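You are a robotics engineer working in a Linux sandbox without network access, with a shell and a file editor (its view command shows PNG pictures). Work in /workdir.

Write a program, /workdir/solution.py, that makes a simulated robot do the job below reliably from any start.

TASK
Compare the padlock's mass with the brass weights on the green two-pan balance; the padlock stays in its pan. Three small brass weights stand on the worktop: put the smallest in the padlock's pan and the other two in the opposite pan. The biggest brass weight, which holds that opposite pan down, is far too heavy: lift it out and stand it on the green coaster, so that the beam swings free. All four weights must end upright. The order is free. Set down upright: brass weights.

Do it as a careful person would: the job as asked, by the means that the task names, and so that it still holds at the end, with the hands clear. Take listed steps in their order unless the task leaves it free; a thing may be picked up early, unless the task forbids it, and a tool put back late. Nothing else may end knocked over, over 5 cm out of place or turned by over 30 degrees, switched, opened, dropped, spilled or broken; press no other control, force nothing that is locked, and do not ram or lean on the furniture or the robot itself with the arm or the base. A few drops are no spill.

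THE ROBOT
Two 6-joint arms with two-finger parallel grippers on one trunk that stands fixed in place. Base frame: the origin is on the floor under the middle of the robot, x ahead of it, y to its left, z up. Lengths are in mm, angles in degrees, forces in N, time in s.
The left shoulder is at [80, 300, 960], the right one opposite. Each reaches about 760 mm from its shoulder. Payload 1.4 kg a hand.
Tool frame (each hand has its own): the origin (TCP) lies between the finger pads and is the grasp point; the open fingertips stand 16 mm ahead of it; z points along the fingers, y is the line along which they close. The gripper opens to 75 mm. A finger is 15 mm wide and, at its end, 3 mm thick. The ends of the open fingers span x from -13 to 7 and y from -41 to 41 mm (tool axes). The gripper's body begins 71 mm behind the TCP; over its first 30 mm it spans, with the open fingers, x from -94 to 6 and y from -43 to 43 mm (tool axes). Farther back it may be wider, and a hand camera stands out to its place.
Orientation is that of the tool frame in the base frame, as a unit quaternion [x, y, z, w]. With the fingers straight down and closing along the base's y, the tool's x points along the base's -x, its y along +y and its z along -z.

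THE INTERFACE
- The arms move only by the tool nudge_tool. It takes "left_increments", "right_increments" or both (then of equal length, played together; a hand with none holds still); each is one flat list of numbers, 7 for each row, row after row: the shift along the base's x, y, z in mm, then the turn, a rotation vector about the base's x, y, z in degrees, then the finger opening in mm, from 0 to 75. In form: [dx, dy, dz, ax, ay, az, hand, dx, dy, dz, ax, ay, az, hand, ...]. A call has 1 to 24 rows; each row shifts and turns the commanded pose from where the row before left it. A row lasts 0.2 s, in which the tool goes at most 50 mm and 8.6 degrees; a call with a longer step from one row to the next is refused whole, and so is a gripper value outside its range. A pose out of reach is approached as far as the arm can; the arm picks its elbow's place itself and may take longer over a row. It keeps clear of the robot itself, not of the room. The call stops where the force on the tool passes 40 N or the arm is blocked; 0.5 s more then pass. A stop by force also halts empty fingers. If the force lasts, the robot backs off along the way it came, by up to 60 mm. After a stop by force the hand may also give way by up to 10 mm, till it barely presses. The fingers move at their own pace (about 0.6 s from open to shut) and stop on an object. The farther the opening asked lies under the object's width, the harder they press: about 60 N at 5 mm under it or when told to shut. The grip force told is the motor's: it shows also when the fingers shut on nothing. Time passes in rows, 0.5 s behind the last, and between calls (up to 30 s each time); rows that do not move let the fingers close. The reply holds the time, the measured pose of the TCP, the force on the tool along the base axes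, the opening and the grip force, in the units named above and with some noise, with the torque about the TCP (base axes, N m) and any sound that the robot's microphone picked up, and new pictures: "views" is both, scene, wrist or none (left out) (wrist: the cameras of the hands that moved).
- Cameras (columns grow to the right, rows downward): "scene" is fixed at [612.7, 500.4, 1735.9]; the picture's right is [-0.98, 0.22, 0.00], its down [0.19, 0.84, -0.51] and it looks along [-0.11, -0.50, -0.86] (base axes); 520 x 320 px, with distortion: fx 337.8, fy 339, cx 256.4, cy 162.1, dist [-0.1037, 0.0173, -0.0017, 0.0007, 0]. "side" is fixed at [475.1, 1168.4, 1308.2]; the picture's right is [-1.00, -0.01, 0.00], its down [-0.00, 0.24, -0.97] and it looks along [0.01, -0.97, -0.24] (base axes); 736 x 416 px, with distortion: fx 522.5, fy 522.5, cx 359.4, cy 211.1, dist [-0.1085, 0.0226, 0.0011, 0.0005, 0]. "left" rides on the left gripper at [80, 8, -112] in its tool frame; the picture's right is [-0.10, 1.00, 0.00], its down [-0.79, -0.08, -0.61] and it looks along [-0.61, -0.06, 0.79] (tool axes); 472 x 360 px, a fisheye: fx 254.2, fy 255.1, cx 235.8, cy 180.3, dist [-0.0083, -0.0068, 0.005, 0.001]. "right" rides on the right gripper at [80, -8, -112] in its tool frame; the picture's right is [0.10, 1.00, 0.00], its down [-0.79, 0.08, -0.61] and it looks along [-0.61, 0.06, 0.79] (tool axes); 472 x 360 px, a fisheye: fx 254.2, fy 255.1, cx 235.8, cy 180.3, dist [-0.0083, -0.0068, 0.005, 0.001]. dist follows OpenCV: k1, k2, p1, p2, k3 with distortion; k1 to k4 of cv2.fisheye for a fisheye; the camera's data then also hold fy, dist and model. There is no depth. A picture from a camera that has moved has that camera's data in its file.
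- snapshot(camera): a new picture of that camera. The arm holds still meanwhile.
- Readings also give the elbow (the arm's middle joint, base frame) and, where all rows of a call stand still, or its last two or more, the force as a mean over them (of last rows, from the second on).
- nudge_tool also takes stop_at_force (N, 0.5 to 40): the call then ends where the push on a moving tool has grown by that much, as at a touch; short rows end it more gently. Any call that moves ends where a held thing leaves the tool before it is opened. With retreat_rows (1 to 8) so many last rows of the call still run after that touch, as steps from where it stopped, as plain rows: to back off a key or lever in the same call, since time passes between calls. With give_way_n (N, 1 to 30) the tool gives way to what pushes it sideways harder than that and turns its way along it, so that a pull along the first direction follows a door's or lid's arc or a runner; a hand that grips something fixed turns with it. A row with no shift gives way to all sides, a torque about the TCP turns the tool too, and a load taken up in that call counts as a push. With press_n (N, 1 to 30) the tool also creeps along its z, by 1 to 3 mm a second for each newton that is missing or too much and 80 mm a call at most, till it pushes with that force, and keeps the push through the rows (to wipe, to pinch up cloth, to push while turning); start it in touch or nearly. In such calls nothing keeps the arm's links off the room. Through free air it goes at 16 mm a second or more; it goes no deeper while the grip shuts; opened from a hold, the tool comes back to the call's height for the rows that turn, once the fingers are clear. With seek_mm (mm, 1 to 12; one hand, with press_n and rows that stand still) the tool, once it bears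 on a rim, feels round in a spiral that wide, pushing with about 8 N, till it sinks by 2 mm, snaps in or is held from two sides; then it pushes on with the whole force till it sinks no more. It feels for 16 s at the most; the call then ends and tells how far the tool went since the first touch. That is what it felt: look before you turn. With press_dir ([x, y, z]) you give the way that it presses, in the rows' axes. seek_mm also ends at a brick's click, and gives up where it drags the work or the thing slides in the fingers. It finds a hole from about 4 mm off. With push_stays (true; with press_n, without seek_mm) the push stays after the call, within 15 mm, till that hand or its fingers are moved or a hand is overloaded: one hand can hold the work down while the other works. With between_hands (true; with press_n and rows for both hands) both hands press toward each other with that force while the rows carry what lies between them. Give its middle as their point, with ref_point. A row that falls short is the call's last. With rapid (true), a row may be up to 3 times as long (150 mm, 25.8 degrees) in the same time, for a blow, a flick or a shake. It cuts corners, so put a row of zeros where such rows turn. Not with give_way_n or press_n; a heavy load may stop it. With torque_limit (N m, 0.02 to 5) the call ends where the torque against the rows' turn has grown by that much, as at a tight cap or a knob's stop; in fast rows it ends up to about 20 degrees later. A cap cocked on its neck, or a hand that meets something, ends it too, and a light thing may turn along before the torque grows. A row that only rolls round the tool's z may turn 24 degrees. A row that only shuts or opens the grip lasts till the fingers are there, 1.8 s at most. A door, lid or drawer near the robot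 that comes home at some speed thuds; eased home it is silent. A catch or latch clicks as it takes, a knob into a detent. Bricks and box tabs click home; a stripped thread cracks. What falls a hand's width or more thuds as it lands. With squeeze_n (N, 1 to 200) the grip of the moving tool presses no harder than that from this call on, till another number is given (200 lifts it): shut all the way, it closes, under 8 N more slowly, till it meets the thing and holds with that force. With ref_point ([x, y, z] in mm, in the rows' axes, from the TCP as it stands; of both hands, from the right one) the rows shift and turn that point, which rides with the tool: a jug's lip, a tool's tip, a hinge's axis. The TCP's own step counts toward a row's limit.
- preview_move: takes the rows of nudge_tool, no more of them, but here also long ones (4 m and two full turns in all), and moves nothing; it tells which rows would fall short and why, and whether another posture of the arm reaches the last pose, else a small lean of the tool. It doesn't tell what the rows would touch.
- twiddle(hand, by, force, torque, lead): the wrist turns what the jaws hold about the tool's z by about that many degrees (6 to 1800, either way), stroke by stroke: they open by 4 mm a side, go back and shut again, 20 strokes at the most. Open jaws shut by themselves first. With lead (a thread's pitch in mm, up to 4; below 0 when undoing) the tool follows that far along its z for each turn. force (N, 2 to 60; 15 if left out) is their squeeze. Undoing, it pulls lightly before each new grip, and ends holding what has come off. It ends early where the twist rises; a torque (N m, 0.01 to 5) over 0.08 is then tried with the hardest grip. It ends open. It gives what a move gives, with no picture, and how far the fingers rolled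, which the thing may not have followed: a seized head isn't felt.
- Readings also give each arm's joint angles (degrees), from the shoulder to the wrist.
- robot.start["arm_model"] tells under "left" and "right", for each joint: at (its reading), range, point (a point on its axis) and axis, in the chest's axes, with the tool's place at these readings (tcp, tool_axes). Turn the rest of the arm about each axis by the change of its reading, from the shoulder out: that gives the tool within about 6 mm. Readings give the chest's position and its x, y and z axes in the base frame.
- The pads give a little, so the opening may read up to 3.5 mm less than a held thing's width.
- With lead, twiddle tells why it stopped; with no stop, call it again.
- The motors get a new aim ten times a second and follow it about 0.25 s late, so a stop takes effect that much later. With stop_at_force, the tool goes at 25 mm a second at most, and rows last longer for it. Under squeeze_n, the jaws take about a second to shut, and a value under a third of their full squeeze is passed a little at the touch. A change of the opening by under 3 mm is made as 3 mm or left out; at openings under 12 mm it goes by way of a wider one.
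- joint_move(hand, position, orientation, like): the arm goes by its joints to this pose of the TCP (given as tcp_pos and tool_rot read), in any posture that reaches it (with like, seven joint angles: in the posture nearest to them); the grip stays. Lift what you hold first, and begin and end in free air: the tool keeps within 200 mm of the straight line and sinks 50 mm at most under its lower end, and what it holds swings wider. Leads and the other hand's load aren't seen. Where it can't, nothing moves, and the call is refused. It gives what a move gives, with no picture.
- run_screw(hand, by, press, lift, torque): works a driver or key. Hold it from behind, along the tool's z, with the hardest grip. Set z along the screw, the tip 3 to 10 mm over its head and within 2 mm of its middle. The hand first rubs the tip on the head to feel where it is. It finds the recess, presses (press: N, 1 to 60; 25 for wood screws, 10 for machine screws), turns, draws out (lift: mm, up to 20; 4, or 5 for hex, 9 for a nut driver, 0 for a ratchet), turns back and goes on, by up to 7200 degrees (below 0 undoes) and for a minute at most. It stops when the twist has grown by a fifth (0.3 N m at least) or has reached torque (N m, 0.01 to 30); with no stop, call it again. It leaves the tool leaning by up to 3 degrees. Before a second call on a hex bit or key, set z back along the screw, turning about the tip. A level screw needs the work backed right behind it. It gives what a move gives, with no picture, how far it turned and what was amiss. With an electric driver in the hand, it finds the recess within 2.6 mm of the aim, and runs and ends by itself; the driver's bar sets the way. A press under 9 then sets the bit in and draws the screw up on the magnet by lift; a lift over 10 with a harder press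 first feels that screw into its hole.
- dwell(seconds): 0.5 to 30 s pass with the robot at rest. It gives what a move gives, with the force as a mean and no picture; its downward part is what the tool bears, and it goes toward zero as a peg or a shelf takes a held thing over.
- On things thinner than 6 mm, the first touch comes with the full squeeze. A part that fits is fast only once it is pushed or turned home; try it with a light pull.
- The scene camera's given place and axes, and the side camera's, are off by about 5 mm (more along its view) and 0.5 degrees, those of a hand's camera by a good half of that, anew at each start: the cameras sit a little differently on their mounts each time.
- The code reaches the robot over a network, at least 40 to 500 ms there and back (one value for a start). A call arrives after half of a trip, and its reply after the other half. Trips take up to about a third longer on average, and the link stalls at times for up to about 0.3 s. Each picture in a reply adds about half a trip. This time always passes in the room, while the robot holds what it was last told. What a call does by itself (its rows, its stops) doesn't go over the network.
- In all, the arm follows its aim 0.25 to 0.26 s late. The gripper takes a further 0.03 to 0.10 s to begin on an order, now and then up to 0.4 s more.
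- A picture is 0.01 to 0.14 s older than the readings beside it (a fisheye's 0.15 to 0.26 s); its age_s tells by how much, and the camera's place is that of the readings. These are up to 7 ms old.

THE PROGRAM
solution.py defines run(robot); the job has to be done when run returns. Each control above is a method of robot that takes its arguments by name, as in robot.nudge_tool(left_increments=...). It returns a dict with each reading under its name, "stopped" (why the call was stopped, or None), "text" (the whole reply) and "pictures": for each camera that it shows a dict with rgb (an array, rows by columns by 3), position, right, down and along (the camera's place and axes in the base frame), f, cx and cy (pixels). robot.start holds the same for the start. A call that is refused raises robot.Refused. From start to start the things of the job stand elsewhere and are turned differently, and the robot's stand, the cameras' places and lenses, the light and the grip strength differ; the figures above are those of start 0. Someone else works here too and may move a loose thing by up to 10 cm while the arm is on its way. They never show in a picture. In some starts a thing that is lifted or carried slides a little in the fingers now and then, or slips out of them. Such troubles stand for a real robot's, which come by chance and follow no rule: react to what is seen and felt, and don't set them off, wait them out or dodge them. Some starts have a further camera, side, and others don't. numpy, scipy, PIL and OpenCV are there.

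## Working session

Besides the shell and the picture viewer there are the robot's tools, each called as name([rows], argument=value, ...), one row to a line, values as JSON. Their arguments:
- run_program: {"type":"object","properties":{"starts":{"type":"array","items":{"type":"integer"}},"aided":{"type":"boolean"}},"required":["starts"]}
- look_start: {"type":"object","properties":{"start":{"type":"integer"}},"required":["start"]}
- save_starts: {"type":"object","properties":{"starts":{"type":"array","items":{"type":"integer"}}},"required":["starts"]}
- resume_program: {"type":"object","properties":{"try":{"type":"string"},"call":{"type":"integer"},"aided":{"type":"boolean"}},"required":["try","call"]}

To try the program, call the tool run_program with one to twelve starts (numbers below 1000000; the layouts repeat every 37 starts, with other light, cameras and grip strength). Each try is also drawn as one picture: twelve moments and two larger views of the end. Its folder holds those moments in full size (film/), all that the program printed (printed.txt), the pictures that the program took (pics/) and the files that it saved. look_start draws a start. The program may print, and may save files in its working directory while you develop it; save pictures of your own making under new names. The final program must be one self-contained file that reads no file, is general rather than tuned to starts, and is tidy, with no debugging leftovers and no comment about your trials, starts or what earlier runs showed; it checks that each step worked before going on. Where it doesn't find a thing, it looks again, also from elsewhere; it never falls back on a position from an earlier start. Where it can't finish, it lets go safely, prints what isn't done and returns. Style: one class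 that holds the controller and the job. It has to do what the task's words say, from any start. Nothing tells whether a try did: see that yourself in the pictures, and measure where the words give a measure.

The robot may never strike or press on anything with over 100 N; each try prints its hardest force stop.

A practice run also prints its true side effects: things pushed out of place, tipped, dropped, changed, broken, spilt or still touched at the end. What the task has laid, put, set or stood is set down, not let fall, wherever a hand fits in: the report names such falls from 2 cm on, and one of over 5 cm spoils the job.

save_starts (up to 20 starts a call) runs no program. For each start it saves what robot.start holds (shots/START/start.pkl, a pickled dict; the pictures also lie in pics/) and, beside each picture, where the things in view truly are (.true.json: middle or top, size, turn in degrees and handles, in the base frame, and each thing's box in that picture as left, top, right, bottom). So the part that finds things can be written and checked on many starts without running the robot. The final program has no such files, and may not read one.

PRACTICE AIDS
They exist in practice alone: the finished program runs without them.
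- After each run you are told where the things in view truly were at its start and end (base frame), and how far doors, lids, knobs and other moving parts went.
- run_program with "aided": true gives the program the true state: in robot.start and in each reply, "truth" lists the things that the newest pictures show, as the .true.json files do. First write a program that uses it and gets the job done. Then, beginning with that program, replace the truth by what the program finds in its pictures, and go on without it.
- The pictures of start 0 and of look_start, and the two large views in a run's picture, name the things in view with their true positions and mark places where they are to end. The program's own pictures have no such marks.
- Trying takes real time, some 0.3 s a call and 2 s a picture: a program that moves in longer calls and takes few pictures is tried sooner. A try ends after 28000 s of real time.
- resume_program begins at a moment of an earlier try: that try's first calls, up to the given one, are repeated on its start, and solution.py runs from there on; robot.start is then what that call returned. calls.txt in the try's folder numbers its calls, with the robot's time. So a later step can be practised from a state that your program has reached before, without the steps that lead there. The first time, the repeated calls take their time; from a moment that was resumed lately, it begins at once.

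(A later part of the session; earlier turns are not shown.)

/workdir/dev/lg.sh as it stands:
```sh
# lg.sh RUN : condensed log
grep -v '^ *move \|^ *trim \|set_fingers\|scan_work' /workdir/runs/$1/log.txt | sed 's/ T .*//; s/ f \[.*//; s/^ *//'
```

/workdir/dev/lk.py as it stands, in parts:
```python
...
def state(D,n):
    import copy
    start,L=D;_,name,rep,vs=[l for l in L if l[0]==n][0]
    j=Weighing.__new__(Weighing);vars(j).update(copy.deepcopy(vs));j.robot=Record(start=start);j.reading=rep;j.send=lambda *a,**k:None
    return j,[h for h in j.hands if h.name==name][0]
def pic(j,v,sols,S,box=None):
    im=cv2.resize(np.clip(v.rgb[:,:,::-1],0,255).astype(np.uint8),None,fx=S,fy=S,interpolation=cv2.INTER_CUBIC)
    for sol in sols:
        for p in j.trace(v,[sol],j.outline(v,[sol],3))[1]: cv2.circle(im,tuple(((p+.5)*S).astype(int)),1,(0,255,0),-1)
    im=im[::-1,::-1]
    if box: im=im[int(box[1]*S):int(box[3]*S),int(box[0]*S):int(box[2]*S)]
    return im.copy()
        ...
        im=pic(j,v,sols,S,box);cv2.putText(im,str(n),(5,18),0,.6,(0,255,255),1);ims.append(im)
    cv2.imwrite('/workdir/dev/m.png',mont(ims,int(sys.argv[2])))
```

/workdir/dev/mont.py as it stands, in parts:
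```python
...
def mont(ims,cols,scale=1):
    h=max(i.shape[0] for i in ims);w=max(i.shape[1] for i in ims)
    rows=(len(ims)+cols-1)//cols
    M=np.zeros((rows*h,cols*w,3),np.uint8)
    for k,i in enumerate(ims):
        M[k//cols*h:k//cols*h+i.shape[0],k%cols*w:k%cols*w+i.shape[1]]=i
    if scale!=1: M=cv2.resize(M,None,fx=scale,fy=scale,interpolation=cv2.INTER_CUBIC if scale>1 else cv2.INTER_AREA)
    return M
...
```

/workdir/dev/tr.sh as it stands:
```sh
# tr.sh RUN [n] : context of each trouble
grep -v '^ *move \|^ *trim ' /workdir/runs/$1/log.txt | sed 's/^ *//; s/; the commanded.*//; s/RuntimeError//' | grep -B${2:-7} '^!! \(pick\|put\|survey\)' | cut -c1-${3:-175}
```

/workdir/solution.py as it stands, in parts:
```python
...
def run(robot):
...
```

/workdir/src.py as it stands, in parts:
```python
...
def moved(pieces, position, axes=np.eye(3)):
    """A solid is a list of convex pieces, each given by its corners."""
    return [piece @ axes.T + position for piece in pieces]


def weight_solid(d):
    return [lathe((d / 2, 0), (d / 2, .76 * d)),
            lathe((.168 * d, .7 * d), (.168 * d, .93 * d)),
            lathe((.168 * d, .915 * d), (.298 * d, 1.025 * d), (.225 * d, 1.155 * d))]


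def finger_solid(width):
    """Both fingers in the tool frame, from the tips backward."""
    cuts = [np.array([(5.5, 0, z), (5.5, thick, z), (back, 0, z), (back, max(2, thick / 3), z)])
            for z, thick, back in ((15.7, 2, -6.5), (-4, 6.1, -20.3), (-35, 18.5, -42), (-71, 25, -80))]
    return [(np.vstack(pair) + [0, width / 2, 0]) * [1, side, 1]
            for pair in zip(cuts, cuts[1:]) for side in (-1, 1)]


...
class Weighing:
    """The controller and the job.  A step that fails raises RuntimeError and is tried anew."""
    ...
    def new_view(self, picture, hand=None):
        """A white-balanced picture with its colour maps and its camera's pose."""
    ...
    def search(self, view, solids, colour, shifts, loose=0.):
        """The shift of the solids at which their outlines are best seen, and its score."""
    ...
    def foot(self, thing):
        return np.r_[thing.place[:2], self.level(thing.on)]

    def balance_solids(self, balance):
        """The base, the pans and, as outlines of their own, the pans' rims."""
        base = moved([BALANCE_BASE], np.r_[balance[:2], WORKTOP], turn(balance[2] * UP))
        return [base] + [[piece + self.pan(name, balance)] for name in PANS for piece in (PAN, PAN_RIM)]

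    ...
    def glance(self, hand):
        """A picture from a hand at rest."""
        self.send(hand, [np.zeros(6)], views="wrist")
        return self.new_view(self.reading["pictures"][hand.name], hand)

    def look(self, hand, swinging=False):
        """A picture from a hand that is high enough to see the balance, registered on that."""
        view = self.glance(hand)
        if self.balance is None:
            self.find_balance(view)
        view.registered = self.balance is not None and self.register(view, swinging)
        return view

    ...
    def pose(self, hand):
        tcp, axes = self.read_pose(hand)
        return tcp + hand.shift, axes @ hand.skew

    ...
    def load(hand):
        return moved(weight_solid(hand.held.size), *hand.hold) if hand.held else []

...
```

```bash
cd /workdir; python - <<'E'
import pickle,numpy as np,sys,glob,os
sys.path.insert(0,'/workdir');from src import *
np.set_printoptions(precision=1,suppress=True,linewidth=190)
R=pickle.load(open('/workdir/dev/rows.pkl','rb'));S={}
for r in R:
    if r.run not in S: S[r.run]={s[0]:s[3] for s in pickle.load(open(f'runs/{r.run}/sends.pkl','rb'))[2]}
    r.f=np.array(S[r.run][r.N][r.name+'_force']);r.t=S[r.run][r.N]['t'];r.dt=r.t-S[r.run].get(r.N-1,{'t':0})['t']-.2*len(r.steps)
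L=[r for r in R if r.g==500 and r.burden>1 and not r.dead and abs(r.steps).sum()>0 and not r.stop]
print([(round(np.linalg.norm(r.f),1),round(np.linalg.norm(r.e))) for r in sorted(L,key=lambda r:-np.linalg.norm(r.f))[:16]])
for r in R:
    if r.stop and 'blocked' in r.stop: print(r.run[-2:],r.N,'dt',round(r.dt,2),'prev',[round(x.dt,2) for x in R if x.run==r.run and r.N-4<x.N<r.N],'meas',r.m,'w',r.w)
print(S['019_start56'][277]['text'][-700:])
E
sh dev/lg.sh 019_start55 | sed -n '/#27 /,/#36 /p' | cut -c1-120;  python dev/sd.py 019_start55 27 33 | cut -c1-140
```

```text
[(np.float64(13.6), 61), (np.float64(13.4), 68), (np.float64(12.9), 60), (np.float64(12.5), 35), (np.float64(12.3), 62), (np.float64(12.1), 57), (np.float64(12.1), 65), (np.float64(12.1), 49), (np.float64(12.0), 60), (np.float64(12.0), 47), (np.float64(12.0), 57), (np.float64(11.9), 57), (np.float64(11.8), 56), (np.float64(11.8), 63), (np.float64(11.7), 65), (np.float64(11.5), 56)]
42 39 dt 1.4 prev [1.1, 0.7, 0.7] meas [540.9 252.2 939.4] w 43.7
42 41 dt 1.2 prev [0.7, 1.4, 0.7] meas [504.3 222.5 964.9] w 43.7
46 34 dt 1.1 prev [0.5, 0.9, 0.6] meas [ 686.8 -100.9 1032.5] w 44.0
55 30 dt 1.1 prev [0.6, 0.6, 0.5] meas [ 642.3  -78.1 1033.7] w 44.1
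56 277 dt 1.1 prev [0.7, 0.6, 0.7] meas [ 670.3 -118.2 1045.2] w 44.1
56 278 dt 1.2 prev [0.6, 0.7, 1.1] meas [ 672.8 -121.2 1035.4] w 44.1
56 279 dt 1.1 prev [0.7, 1.1, 1.2] meas [ 669.4 -122.4 1033.7] w 44.1
56 280 dt 1.2 prev [1.1, 1.2, 1.1] meas [ 666.8 -125.7 1026.9] w 44.1
ft_joint angles: [-7.1, -6.6, 0.0, 98.9, 54.1, 91.7, -2.3]
left_elbow: [50.1, 299.2, 1222.0]
right_tcp_pos: [670.3, -118.2, 1045.2]
right_tool_rot: [-0.207, 0.816, 0.159, 0.515]
right_force: [1.5, 0.0, -3.0]
right_mean force: [0.8, 0.6, -7.63]
right_torque: [0.09, -0.14, 0.0]
right_width: 44.1
right_finger_force: 59.9
right_joint angles: [12.6, 41.0, 0.0, 56.4, 18.5, 73.0, -5.2]
right_elbow: [249.0, -258.0, 1159.1]
right joints allow a turn about the tool's z of: [120.0, -110.0]
chest position: [0.1, -0.0, 960.1]
chest axes: [[1.0, 0.0, -0.0002], [0.0, 1.0, 0.0], [0.0002, 0.0, 1.0]]
stops so far: 1
stopped in row 8 (right hand): the arm was blocked; the commanded pose is now the measured one
#27 58s glide l 22 [662.4 -102.4 1036.9] w 44.1
#28 59s glide l 5 [662.3 -101.3 1046.1] w 44.1
#29 61s glide l 8 [648.9 -91.1 1077.5] w 44.1
#30 63s glide l 3 [639.  -87.1 1039. ] w 44.1
#31 65s glide l 8 [644.7 -88.2 1046.6] w 44.1
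#32 67s glide l 7 [647.2 -93.3 1092.1] w 44.1
put left coaster
glance #33 l
look #33 l True 0.42/6 sh[-4.5 -12.  4.5] sk[-2. -0.4 2.3] sw-16.0
measure_hold [0.7] [20.4 -0.2 9.2] up79.6
choose_setting t80 az2 sl0.5 m11.8 [545.4 318.3]
#34 74s glide l 24 [498.9 319.3 1001.6] w 44.1
glance #35 l
look #35 l True 0.4/1 sh[-3.5 -9.7 6.5] sk[-2. -0.6 1.6] sw-16.0
measure_hold [0.65] [20.8 -0.2 8.8] up79.3
choose_setting t79 az1 sl0.5 m11.8 [543.9 312. ]
#36 77s glide l 7 [521. 312.3 966.2] w 44.1
27 l glide 500 4.9 [ 665.7  -93.4 1031.6] cmd-meas [ 5.5 -1.4 68.2] sum [  2.6  -1.9 110.2] dq [-0.1 -1.6 -3.3 -5.2  0.1  0.1] lag [-0.1  0.
28 l glide 500 4.9 [ 665.6  -92.3 1040.8] cmd-meas [ 5.6 -2.6 66.3] sum [-0.1 -0.1  7.3] dq [-0.  -1.3 -3.  -6.   0.2  0.2] lag [-0.1  0.6 -
29 l glide 500 4.9 [ 652.2  -82.1 1072.2] cmd-meas [-0.6  1.1 78.5] sum [-19.6  13.9  43.6] dq [-0.  -3.  -2.7 -5.1  0.  -0. ] lag [-0.1 -0.
30 l glide 500 4.9 [ 642.3  -78.1 1033.7] cmd-meas [0. 0. 0.] sum [-4.3 -1.5 12.2] dq [0. 0. 0. 0. 0. 0.] lag [ 0.1 -0.6 -0.3  0.3  0.2 -0.2
31 l glide 500 4.9 [ 648.   -79.2 1041.3] cmd-meas [-1.5  3.6 43.8] sum [ 4.2  2.5 51.4] dq [-0.3 -3.8  1.6 -3.2 -0.3  0.1] lag [-0.1 -0.6 -
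32 l glide 500 4.9 [ 650.5  -84.3 1086.8] cmd-meas [-9.1  5.3 36.6] sum [-5.1 -3.5 38.3] dq [-0.  -5.5  5.5 -4.2 -0.3 -0.1] lag [ 0.1 -0.6 -
33 l glance 500 4.9 [ 650.5  -84.3 1086.9] cmd-meas [-9.1  5.3 36.5] sum [0. 0. 0.] dq [-0.  -5.5  5.5 -4.3 -0.3 -0.1] lag [ 0.1 -0.6 -0.3 -
```

```bash
cd /workdir; f(){ grep -v '^ *move \|set_fingers\|scan_work' runs/$1/log.txt | sed 's/^ *//; s/ w [0-9.]* f .*//; s/glance #\([0-9]*\) . T.* '$4':\([-0-9,]*\).*/#\1 T \2/; s/glance #\([0-9]*\) . T '$4':\([-0-9,]*\).*/#\1 T \2/' | sed -n "/#$2 /,/#$3 /p" | cut -c1-95 | paste -sd'|' | fold -w 4000; echo; }; f 019_start56 110 119 20; f 019_start73 52 62 20; f 019_start73 163 175 100; grep '^plan' runs/019_start73/log.txt runs/019_start56/log.txt | cut -c1-130; sh dev/tr.sh 019_start73 3 130 | cut -c1-130
```

```text
#110 251s trim l 3 [550.9 127. 919.4]|#111 252s trim l 3 [552.4 127. 918.8]|#112 253s trim l 3 [552.3 127.2 918.8]|#113 254s trim l 3 [552.1 127.3 918.7]|#114 T 573,110,900,0|track True [0.6] 20 [557.7 125.2] shz15.8|trim [548.9 128.4 916. ]|#115 257s trim l 3 [552. 127.3 919.1]|#116 258s trim l 3 [551.9 127.4 918.9]|#117 259s trim l 3 [551.4 127.4 918.8]|#118 260s trim l 3 [551.1 127.5 919. ]|#119 T 573,110,900,0

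#52 109s trim l 3 [599.1 28.7 919. ]|#53 110s trim l 3 [599.4 28.5 918.8]|#54 T 612,25,900,0|track True [0.57] 20 [607.7 28.1] shz-0.1|trim [599.3 28.4 916.6]|#55 112s trim l 3 [599.3 28.4 919.2]|#56 114s trim l 3 [599.4 28.4 919.2]|#57 115s trim l 3 [599.4 28.2 919. ]|#58 116s trim l 3 [599.1 28.4 918.7]|#59 T 612,25,900,0|track True [0.6] 20 [607.3 28.3] shz0.6|trim [598.9 28.5 916.6]|#60 119s trim l 3 [599.2 28.4 919.2]|#61 120s trim l 3 [599.5 28.4 919.1]|#62 121s trim l 3 [599.5 28.3 918.9]

#163 328s glide r 5 [594.1 -91.9 939.1]|#164 T 610,-92,900,0|track True [0.49] 100 [605. -96.2] shz8.6|#165 330s glide r 6 [597. -96.4 925.1]|#166 T 610,-92,900,0|track True [0.61] 100 [604.2 -96. ] shz7.9|trim [598.6 -95.6 919.9]|#167 333s trim r 3 [596.7 -96.9 921.4]|#168 334s trim r 3 [596. -98.1 916.3]|#169 335s trim r 3 [596.5 -97.7 916.8]|#170 337s trim r 3 [597.3 -97.1 917.8]|#171 T 610,-92,900,0|track True [0.63] 100 [604.2 -94.9] shz7.8|trim [598.5 -94.5 919.9]|#172 339s trim r 3 [598.6 -96.2 918.8]|#173 340s trim r 3 [598.4 -95.3 918.9]|#174 341s trim r 3 [598.5 -94. 920.8]|#175 T 610,-92,900,0

runs/019_start73/log.txt:plan 500 right t64 az1 sl0.5 m10.9 coaster bal[674.1 -50.6 -0.  16. ]
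runs/019_start73/log.txt:plan 20 left t52 az-2 sl0.5 m6.5 left pan bal[674.1 -50.6 -0. -15.8]
runs/019_start73/log.txt:plan 100 right t56 az16 sl0.5 m11.0 right pan bal[674.1 -50.6 -0. -15.8]
runs/019_start73/log.txt:plan 100 right t52 az-4 sl0.5 m9.8 right pan bal[674.1 -50.6 -0. -16. ]
runs/019_start73/log.txt:plan 100 right t52 az-4 sl0.5 m9.8 right pan bal[674.1 -50.6 -0. -16. ]
runs/019_start73/log.txt:plan 50 right t56 az22 sl0.5 m11.8 right pan bal[674.1 -50.6 -0. -16. ]
runs/019_start73/log.txt:plan 100 right t52 az-4 sl0.5 m9.8 right pan bal[674.1 -50.6 -0. -15.9]
runs/019_start56/log.txt:plan 500 right t64 az7 sl0.5 m10.7 worktop bal[662.4 11.6  0.  16. ]
runs/019_start56/log.txt:plan 20 left t56 az-20 sl0.5 m11.8 left pan bal[662.4 11.6  0.  16. ]
runs/019_start56/log.txt:plan 100 right t56 az2 sl0.5 m11.8 right pan bal[662.4 11.6  0.  16. ]
runs/019_start56/log.txt:plan 50 right t52 az21 sl0.5 m11.8 right pan bal[662.4 11.6  0.  16. ]
runs/019_start56/log.txt:plan 500 right t72 az18 sl0.5 m-2.1 worktop bal[662.4 11.6  0.  16. ]
runs/019_start56/log.txt:plan 500 left t40 az-32 sl0.5 m11.8 coaster bal[662.4 11.6  0.  15.2]
#94 182s glide r 8 [565. -157.  957.7] w 48.2 f [-2. -2. 0.] 
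glance #95 r T 20:660,56,980,0 100:610,-92,900,0 50:566,-98,900,0 500:542,175,905,0
track False [0.08] 100 [589.7 -150.2] shz8.3
!! pick ('the 100 g weight is not where it was')
--
#106 212s glide r 8 [575.8 -91.4 956.2] w 48.2 f [-6. -4. -1.] 
glance #107 r T 20:660,56,980,0 100:610,-92,900,0 50:566,-98,900,0 500:542,175,905,0
track False [0.36] 100 [601.5 -93.2] shz10.0
!! pick ('the 100 g weight is not where it was')
--
#118 241s glide r 8 [575. -89.1 955.8] w 48.2 f [-2. -1. 2.] 
glance #119 r T 20:660,56,980,0 100:610,-92,900,0 50:566,-98,900,0 500:542,175,905,0
track False [0.37] 100 [601.9 -93. ] shz10.1
!! pick ('the 100 g weight is not where it was')
```

```bash
cd /workdir; python - <<'E'
import sys; sys.path.insert(0,'dev')
from lk import *
ims=[]
for run,ns in (('019_start56',(114,119)),('019_start73',(59,107,119,166))):
  D=load(run)
  for n in ns:
    j,h=state(D,n);v=j.glance(h)
    sols=[moved(weight_solid(w.size),j.foot(w)) for w in j.weights if w.on not in(None,'hand')]+[moved(finger_solid(j.reading[h.name+'_width'])[:4],v.origin,v.axes)]
    v.rgb=255*(np.clip(v.rgb,0,255)/255)**.7
    im=pic(j,v,sols,2.6,(130,140,350,320));cv2.putText(im,run[-2:]+'#'+str(n),(5,18),0,.6,(0,255,255),1);ims.append(im)
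cv2.imwrite('dev/m.png',mont(ims,3))
E
```

```text
(no output)
```

View /workdir/dev/m.png

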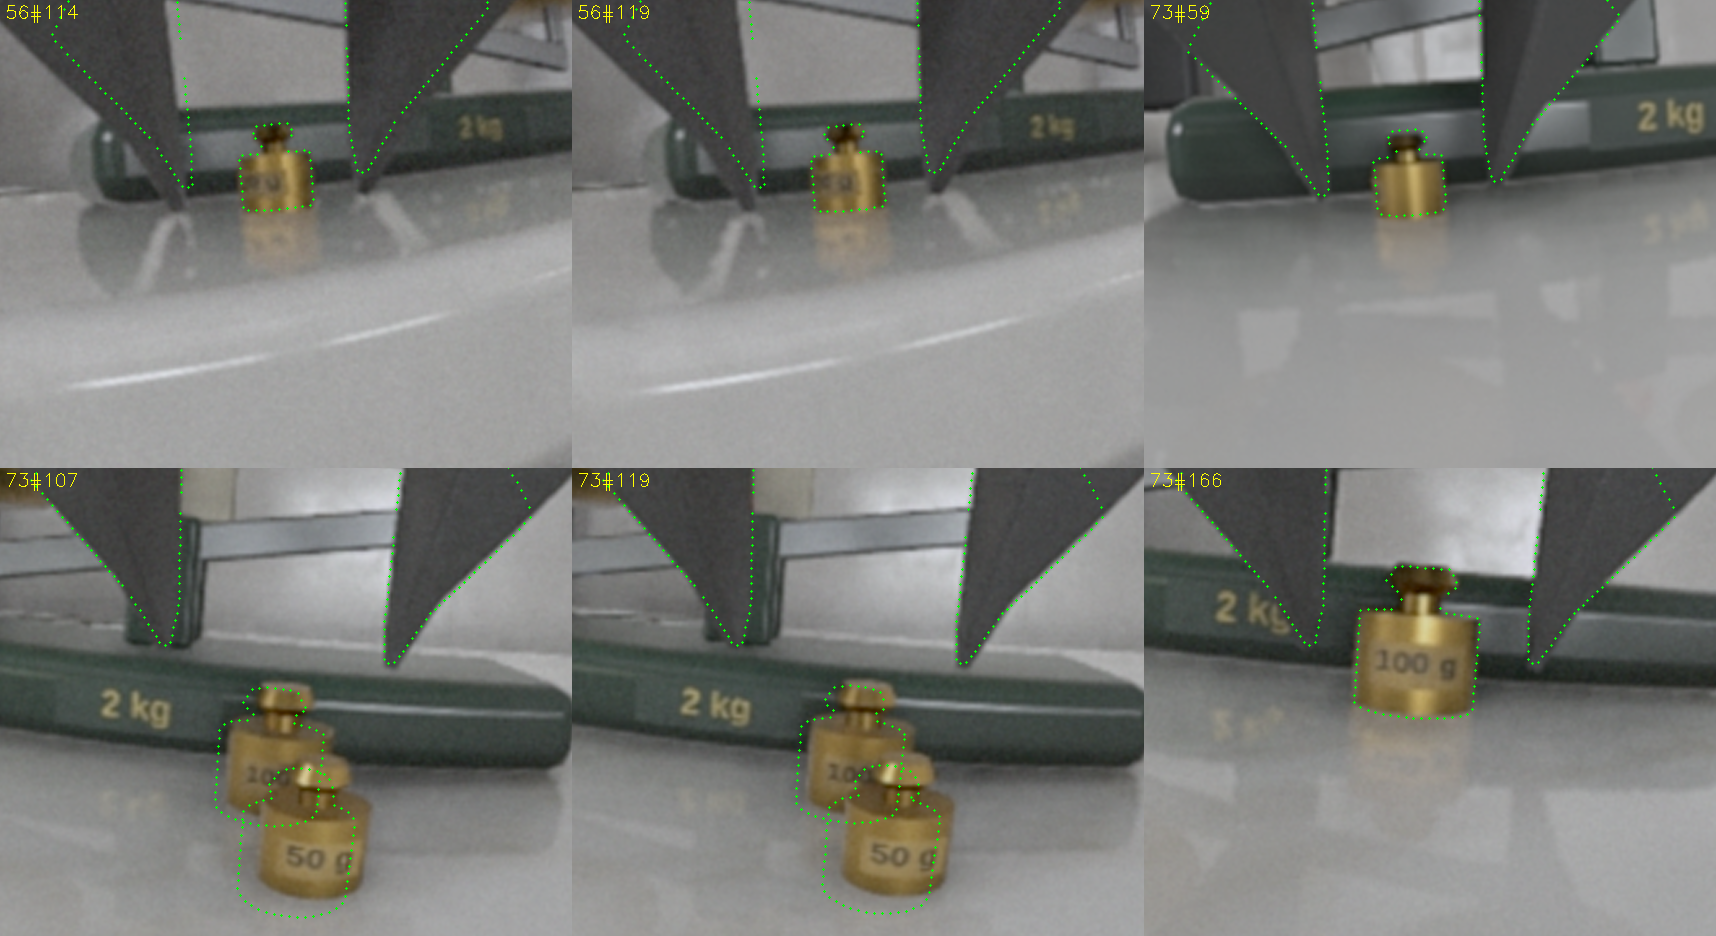

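```bash
cd /workdir; python - <<'E'
import sys,os; sys.path.insert(0,'/workdir/dev')
from lk import *
D=load('019_start73');j,h=state(D,59);tcp,ax=j.pose(h);L=(PAN_RIM+j.pan('left pan')-tcp)@ax
for y in (-22,22,30): k=np.argmin(abs(L[:,1]-y)+(L[:,2]>0)*99);print('rim in tool',L[k],'line x',round(-13-81*(16-L[k,2])/87,1))
ims=[]
f0=Weighing.fit;G=[]
def fit(s,*a,**k): r=f0(s,*a,**k);G.append(r.good);return r
Weighing.fit=fit
for run in sorted(glob.glob('runs/019_*')+glob.glob('runs/009_*')):
    st=load(os.path.basename(run))[0];G.clear();j=Weighing(Record(start=st));o=[]
    for h,g in zip(j.hands,G):
        tcp,ax=j.pose(h);o.append(f"{g:.2f} {h.eye-(np.array(st['pictures'][h.name]['position'])-tcp)@ax}")
        if run[-2:] in('56','55'):
            v=j.new_view(st['pictures'][h.name],h);ims.append(pic(j,v,[moved(finger_solid(75)[:4],tcp,ax)],1.6,(60,60,410,300)))
    print(run[-2:],*o)
cv2.imwrite('dev/m.png',mont(ims,2))
E
head -20 runs/019_start56/log.txt | grep -v 'move\|glide' | cut -c1-150; ls shots | wc -l; cat dev/off1.py
```

```text
rim in tool [-70.8 -20.4 -28.8] line x -54.7
rim in tool [-62.4  24.4 -40.1] line x -65.3
rim in tool [-62.7  29.1 -39.9] line x -65.0
41 0.52 [ 2.1  3.2 -0.7] 0.49 [ 2.7 -0.   0.8]
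42 0.56 [-1.1 -4.  -1.4] 0.52 [ 1.3 -2.1 -0.6]
43 0.53 [ 1.6  1.9 -1.1] 0.54 [-0.9 -0.7 -1.1]
44 0.50 [-2.8 -0.9  1. ] 0.53 [ 0.5  0.  -2.5]
46 0.58 [-5.8 -4.8  2.7] 0.53 [ 0.3 -0.7 -3.1]
47 0.55 [ 2.6  3.7 -2. ] 0.54 [-0.6  2.8 -1.4]
49 0.56 [0.3 1.7 1. ] 0.57 [ 2.9  1.3 -1.7]
50 0.50 [-1.8  0.3 -0.5] 0.51 [1.5 0.4 0.5]
51 0.51 [-4.4  3.   0.2] 0.51 [-1.4  3.2  4.8]
52 0.56 [-4.5  1.1  4.1] 0.48 [-3.2 -1.2  0. ]
53 0.56 [-3.6  0.5 -2.4] 0.51 [-6.5  1.3  3.1]
55 0.26 [0. 0. 0.] 0.48 [-0.2  0.2 -0.6]
56 0.29 [0. 0. 0.] 0.50 [-0.4  3.8  2.4]
57 0.54 [ 4.4  1.9 -3.7] 0.48 [-3.   1.2 -0. ]
61 0.53 [-4.1 -0.9  0.6] 0.47 [-0.4  1.1  1.3]
73 0.57 [-0.1 -2.  -2.1] 0.52 [-1.   2.1  0.1]
survey 500
 glance #5 l T 20:573,110,900,0 100:584,-290,900,0 50:539,-128,900,0 500:700,-99,980,0
 look #5 l True 0.62/6 sh[-24.1  6.5 18.6] sk[0.4 -2.5 -2.6] sw16.0
 scan_worktop [1.0, 0.97] 500:None 20:None 100:worktop[564.4 -279.2] 50:worktop[518.9 -118.5] cNone
 glance #7 l T 20:573,110,900,0 100:584,-290,900,0 50:539,-128,900,0 500:700,-99,980,0
 look #7 l True 0.61/1 sh[-20.3  3.8 11.1] sk[0.7 -2.6 -2.6] sw16.0
 scan_worktop [1.0, 1.0, 1.0, 0.94] 500:None 20:worktop[552.2 122. ] 100:worktop[565. -279.7] 50:worktop[519.2 -118.7] c[556.8 286.2]
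37
import sys,pickle,json,time,numpy as np
sys.path.insert(0,'.');from src import *
np.set_printoptions(precision=1,suppress=True,linewidth=170)
class R: pass
for s in range(37):
    r=R();r.start=pickle.load(open(f'shots/{s}/start.pkl','rb'));t=time.time()
    j=Weighing(r);j.find_balance(j.new_view(r.start['pictures']['scene']))
    b=j.balance
    print(s,None if b is None else np.r_[b[:2],np.degrees(b[2]),b[3]],j.hands[0].eye-[80,8,-112],j.hands[1].eye-[80,-8,-112],round(time.time()-t,1))
```

View /workdir/dev/m.png

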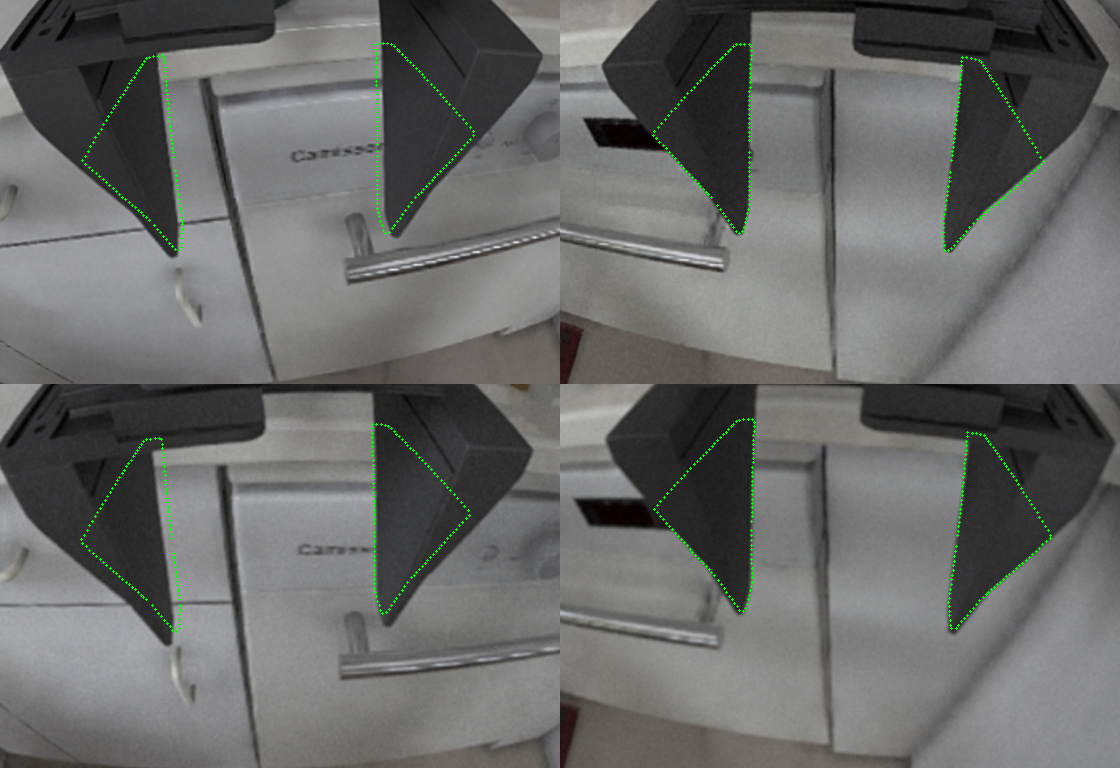

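```bash
cd /workdir; for r in 55 56; do grep 'look #\|find_in\|track\|^plan' runs/019_start$r/log.txt | head -$((r==55?12:16)) | sed 's/^ *//' | cut -c1-100; echo; done; python - <<'E'
import sys,os,re; sys.path.insert(0,'/workdir/dev')
from lk import *
ims=[]
for run,k in (('019_start55',(2,4,5)),('019_start56',(2,3,6))):
    D=load(run);ns=[l[0] for l in D[1]]
    for n in [ns[i] for i in k]:
        j,h=state(D,n);v=j.look(h,True)
        sols=j.balance_solids(j.balance)+[moved(weight_solid(w.size),j.foot(w)) for w in j.weights if w.on not in(None,'hand')]
        im=pic(j,v,sols,1.3);cv2.putText(im,run[-2:]+'#'+str(n),(5,18),0,.6,(0,255,255),1);ims.append(im)
cv2.imwrite('dev/m.png',mont(ims,3))
E
```

```text
look #5 l True 0.64/6 sh[-3.8 -7.7 7.6] sk[-1.9 -1.  1.9] sw16.0
look #7 l True 0.62/1 sh[-3.3 -9.  4.5] sk[-2. -1.1 2.2] sw16.0
look #10 r True 0.65/6 sh[-11.6 -7.9  4. ] sk[1.  0.2 -0.4] sw16.0
find_in_pan True [0.71] 500 [695.3 -106.4]
look #12 r True 0.64/1 sh[-10.8 -5.9  4.7] sk[0.9 0.1 -0.5] sw16.0
plan 500 right t68 az5 sl0.5 m9.8 worktop bal[676.4 -7.2 -0.  16. ]
look #15 r True 0.54/1 sh[-8.2 -7.9 0.1] sk[0.9 0.4 -0.5] sw16.0
track False [0.29] 500 [695.3 -106.4] shz0.1
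find_in_pan True [0.68] 500 [666. -111.1]
plan 500 left t80 az-34 sl0.5 m5.8 coaster bal[676.4 -7.2 -0.  16. ]
look #19 l False 0.3/2 sh[-3.3 -9.  4.5] sk[-2. -1.1 2.2] sw16.0
track True [0.65] 500 [667.4 -109.2] shz6.6

look #5 l True 0.62/6 sh[-24.1  6.5 18.6] sk[0.4 -2.5 -2.6] sw16.0
look #7 l True 0.61/1 sh[-20.3  3.8 11.1] sk[0.7 -2.6 -2.6] sw16.0
look #10 r True 0.59/6 sh[-22.9  4.7 -6.2] sk[1.  1.7 -0.3] sw16.0
find_in_pan False [0.49] 500 None
look #12 r True 0.58/1 sh[-23.6  7.1 -2.1] sk[1.3 1.5 -0.6] sw16.0
look #15 l True 0.59/6 sh[-23.  3.2 13.4] sk[1. -2.2 -3.1] sw16.0
look #17 l True 0.49/1 sh[-20.7  2.  9.5] sk[0.9 -2.2 -3. ] sw16.0
look #20 r True 0.56/6 sh[-23.3  6.9 -5.6] sk[1.5 1.4 -0.8] sw16.0
find_in_pan False [0.53] 500 None
look #22 r True 0.58/1 sh[-22.2  3.3 -4. ] sk[1.8 1.5 -0.7] sw16.0
look #25 l True 0.36/12 sh[-6.5 13.7 7.4] sk[0.7 -2.1 -2.9] sw12.7
look #27 l False 0.27/2 sh[-6.5 13.7 7.4] sk[0.7 -2.1 -2.9] sw12.7
look #30 r True 0.34/12 sh[-31.3  9.9  4.3] sk[1.6 1.4 -0.4] sw13.0
find_in_pan False [0.43] 500 None
look #32 r False 0.29/2 sh[-31.3  9.9  4.3] sk[1.6 1.4 -0.4] sw13.0
look #35 l True 0.38/6 sh[-13.3  8.5 11. ] sk[1.1 -2.3 -2.8] sw11.1
```

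View /workdir/dev/m.png

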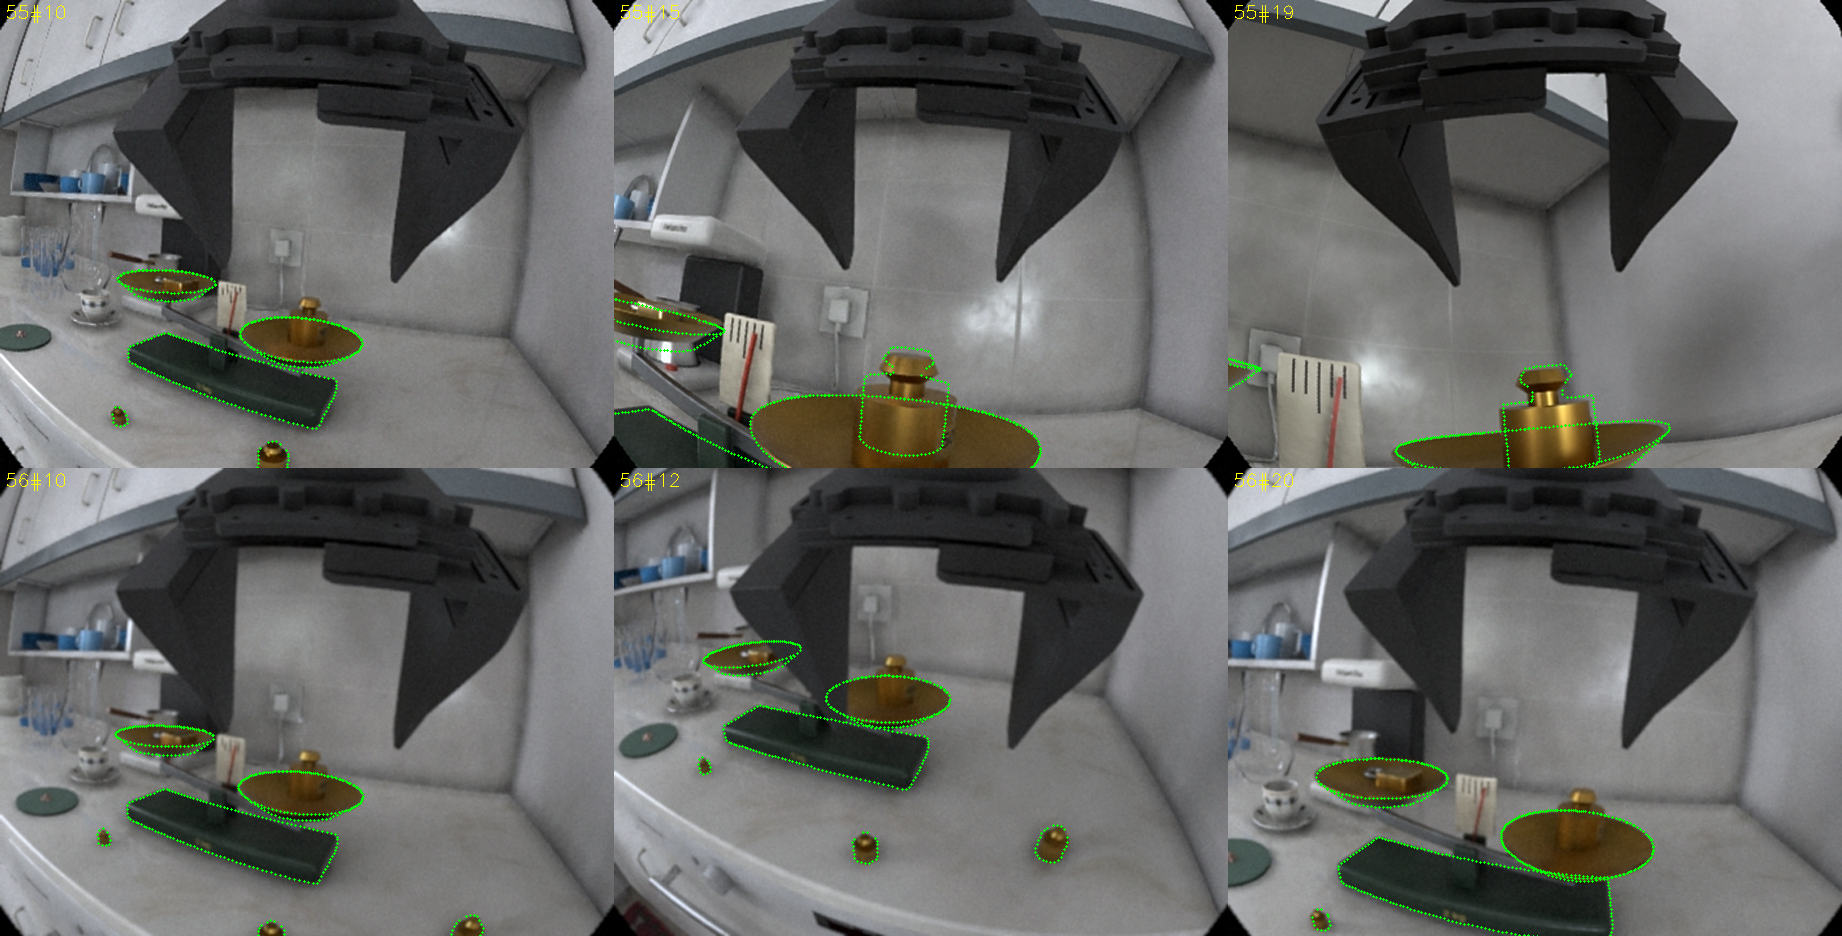

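```bash
cd /workdir; python - <<'E'
import re,glob,numpy as np,collections
np.set_printoptions(precision=1,suppress=True,linewidth=190)
vec=lambda s:np.array(re.search(r'\[([^\]]*)\]',s).group(1).split(),float)
M=[];Rg=[]
for f in sorted(glob.glob('runs/009_*/log.txt')+glob.glob('runs/019_*/log.txt')):
    L=open(f).read().split('\n');sh={}
    for i,l in enumerate(L):
        if re.match(r' *move \[',l):
            t=vec(l);es=[];k=i+1
            while k<len(L) and re.match(r' *#\d+ \d+s glide',L[k]): es.append(round(np.linalg.norm(vec(L[k])-t)));n=L[k].split()[0];w=float(L[k].split(' w ')[1].split()[0]);k+=1
            if es: M.append((f[14:16],n,es,w))
        m=re.match(r' *look #(\d+) (.) (\w+) ([\d.]+)/(\d+) sh',l)
        if m:
            s=vec(l);h=m.group(2)
            if h in sh and m.group(3)=='True': Rg.append((float(m.group(4)),round(np.linalg.norm(s-sh[h])),f[14:16],m.group(1),int(m.group(5))))
            elif m.group(3)=='False': Rg.append((float(m.group(4)),-1,f[14:16],m.group(1),int(m.group(5))))
            sh[h]=s
print(len(M),collections.Counter(len(m[2]) for m in M))
print([m for m in M if len(m[2])>2 or len(m[2])==2 and m[2][1]>.7*m[2][0]+1])
print(len(Rg),'fail',[r[0] for r in Rg if r[1]<0]);print('big',sorted(r for r in Rg if r[1]>10))
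print(np.percentile([r[0] for r in Rg],[5,10,25,50,75]))
E
```

```text
1241 Counter({1: 1127, 2: 98, 3: 14, 4: 2})
[('42', '#41', [54, 46], 43.7), ('42', '#146', [9, 9], 29.6), ('46', '#34', [10, 28], 44.0), ('46', '#37', [40, 12, 13], 44.0), ('49', '#173', [11, 11, 8], 34.6), ('50', '#78', [8, 10, 10], 42.9), ('51', '#97', [8, 14, 11], 40.1), ('55', '#32', [7, 46, 38, 8], 44.1), ('55', '#109', [9, 10, 3], 40.6), ('56', '#132', [10, 11, 11], 13.8), ('56', '#141', [9, 12, 3], 13.8), ('56', '#184', [11, 11, 5], 39.9), ('56', '#276', [36, 10, 4], 44.1), ('56', '#280', [50, 60, 62, 69], 44.1), ('56', '#310', [7, 6], 43.2), ('57', '#71', [11, 10, 1], 43.2), ('57', '#144', [18, 13, 1], 25.1), ('57', '#154', [8, 8], 39.9), ('61', '#113', [12, 11, 6], 43.5), ('61', '#117', [10, 9, 9], 43.2), ('73', '#71', [8, 8], 13.8), ('73', '#183', [9, 10, 6], 25.0)]
412 fail [0.3, 0.33, 0.27, 0.3, 0.27, 0.3, 0.27, 0.29, 0.25, 0.33, 0.3, 0.29, 0.27, 0.23]
big [(0.34, 14, '56', '30', 12), (0.34, 20, '56', '55', 12), (0.34, 26, '44', '171', 12), (0.35, 11, '44', '181', 6), (0.36, 13, '44', '211', 6), (0.36, 16, '51', '73', 2), (0.36, 19, '56', '25', 12), (0.38, 15, '44', '191', 6), (0.4, 12, '56', '251', 2), (0.4, 32, '44', '201', 12), (0.42, 11, '42', '15', 1), (0.45, 14, '44', '49', 2), (0.47, 12, '51', '15', 2), (0.49, 11, '42', '35', 2), (0.52, 34, '61', '136', 12), (0.53, 12, '44', '193', 1), (0.56, 11, '46', '25', 2), (0.6, 15, '56', '75', 6), (0.62, 11, '42', '155', 6), (0.63, 12, '56', '45', 6)]
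[0.4 0.4 0.5 0.6 0.6]
```

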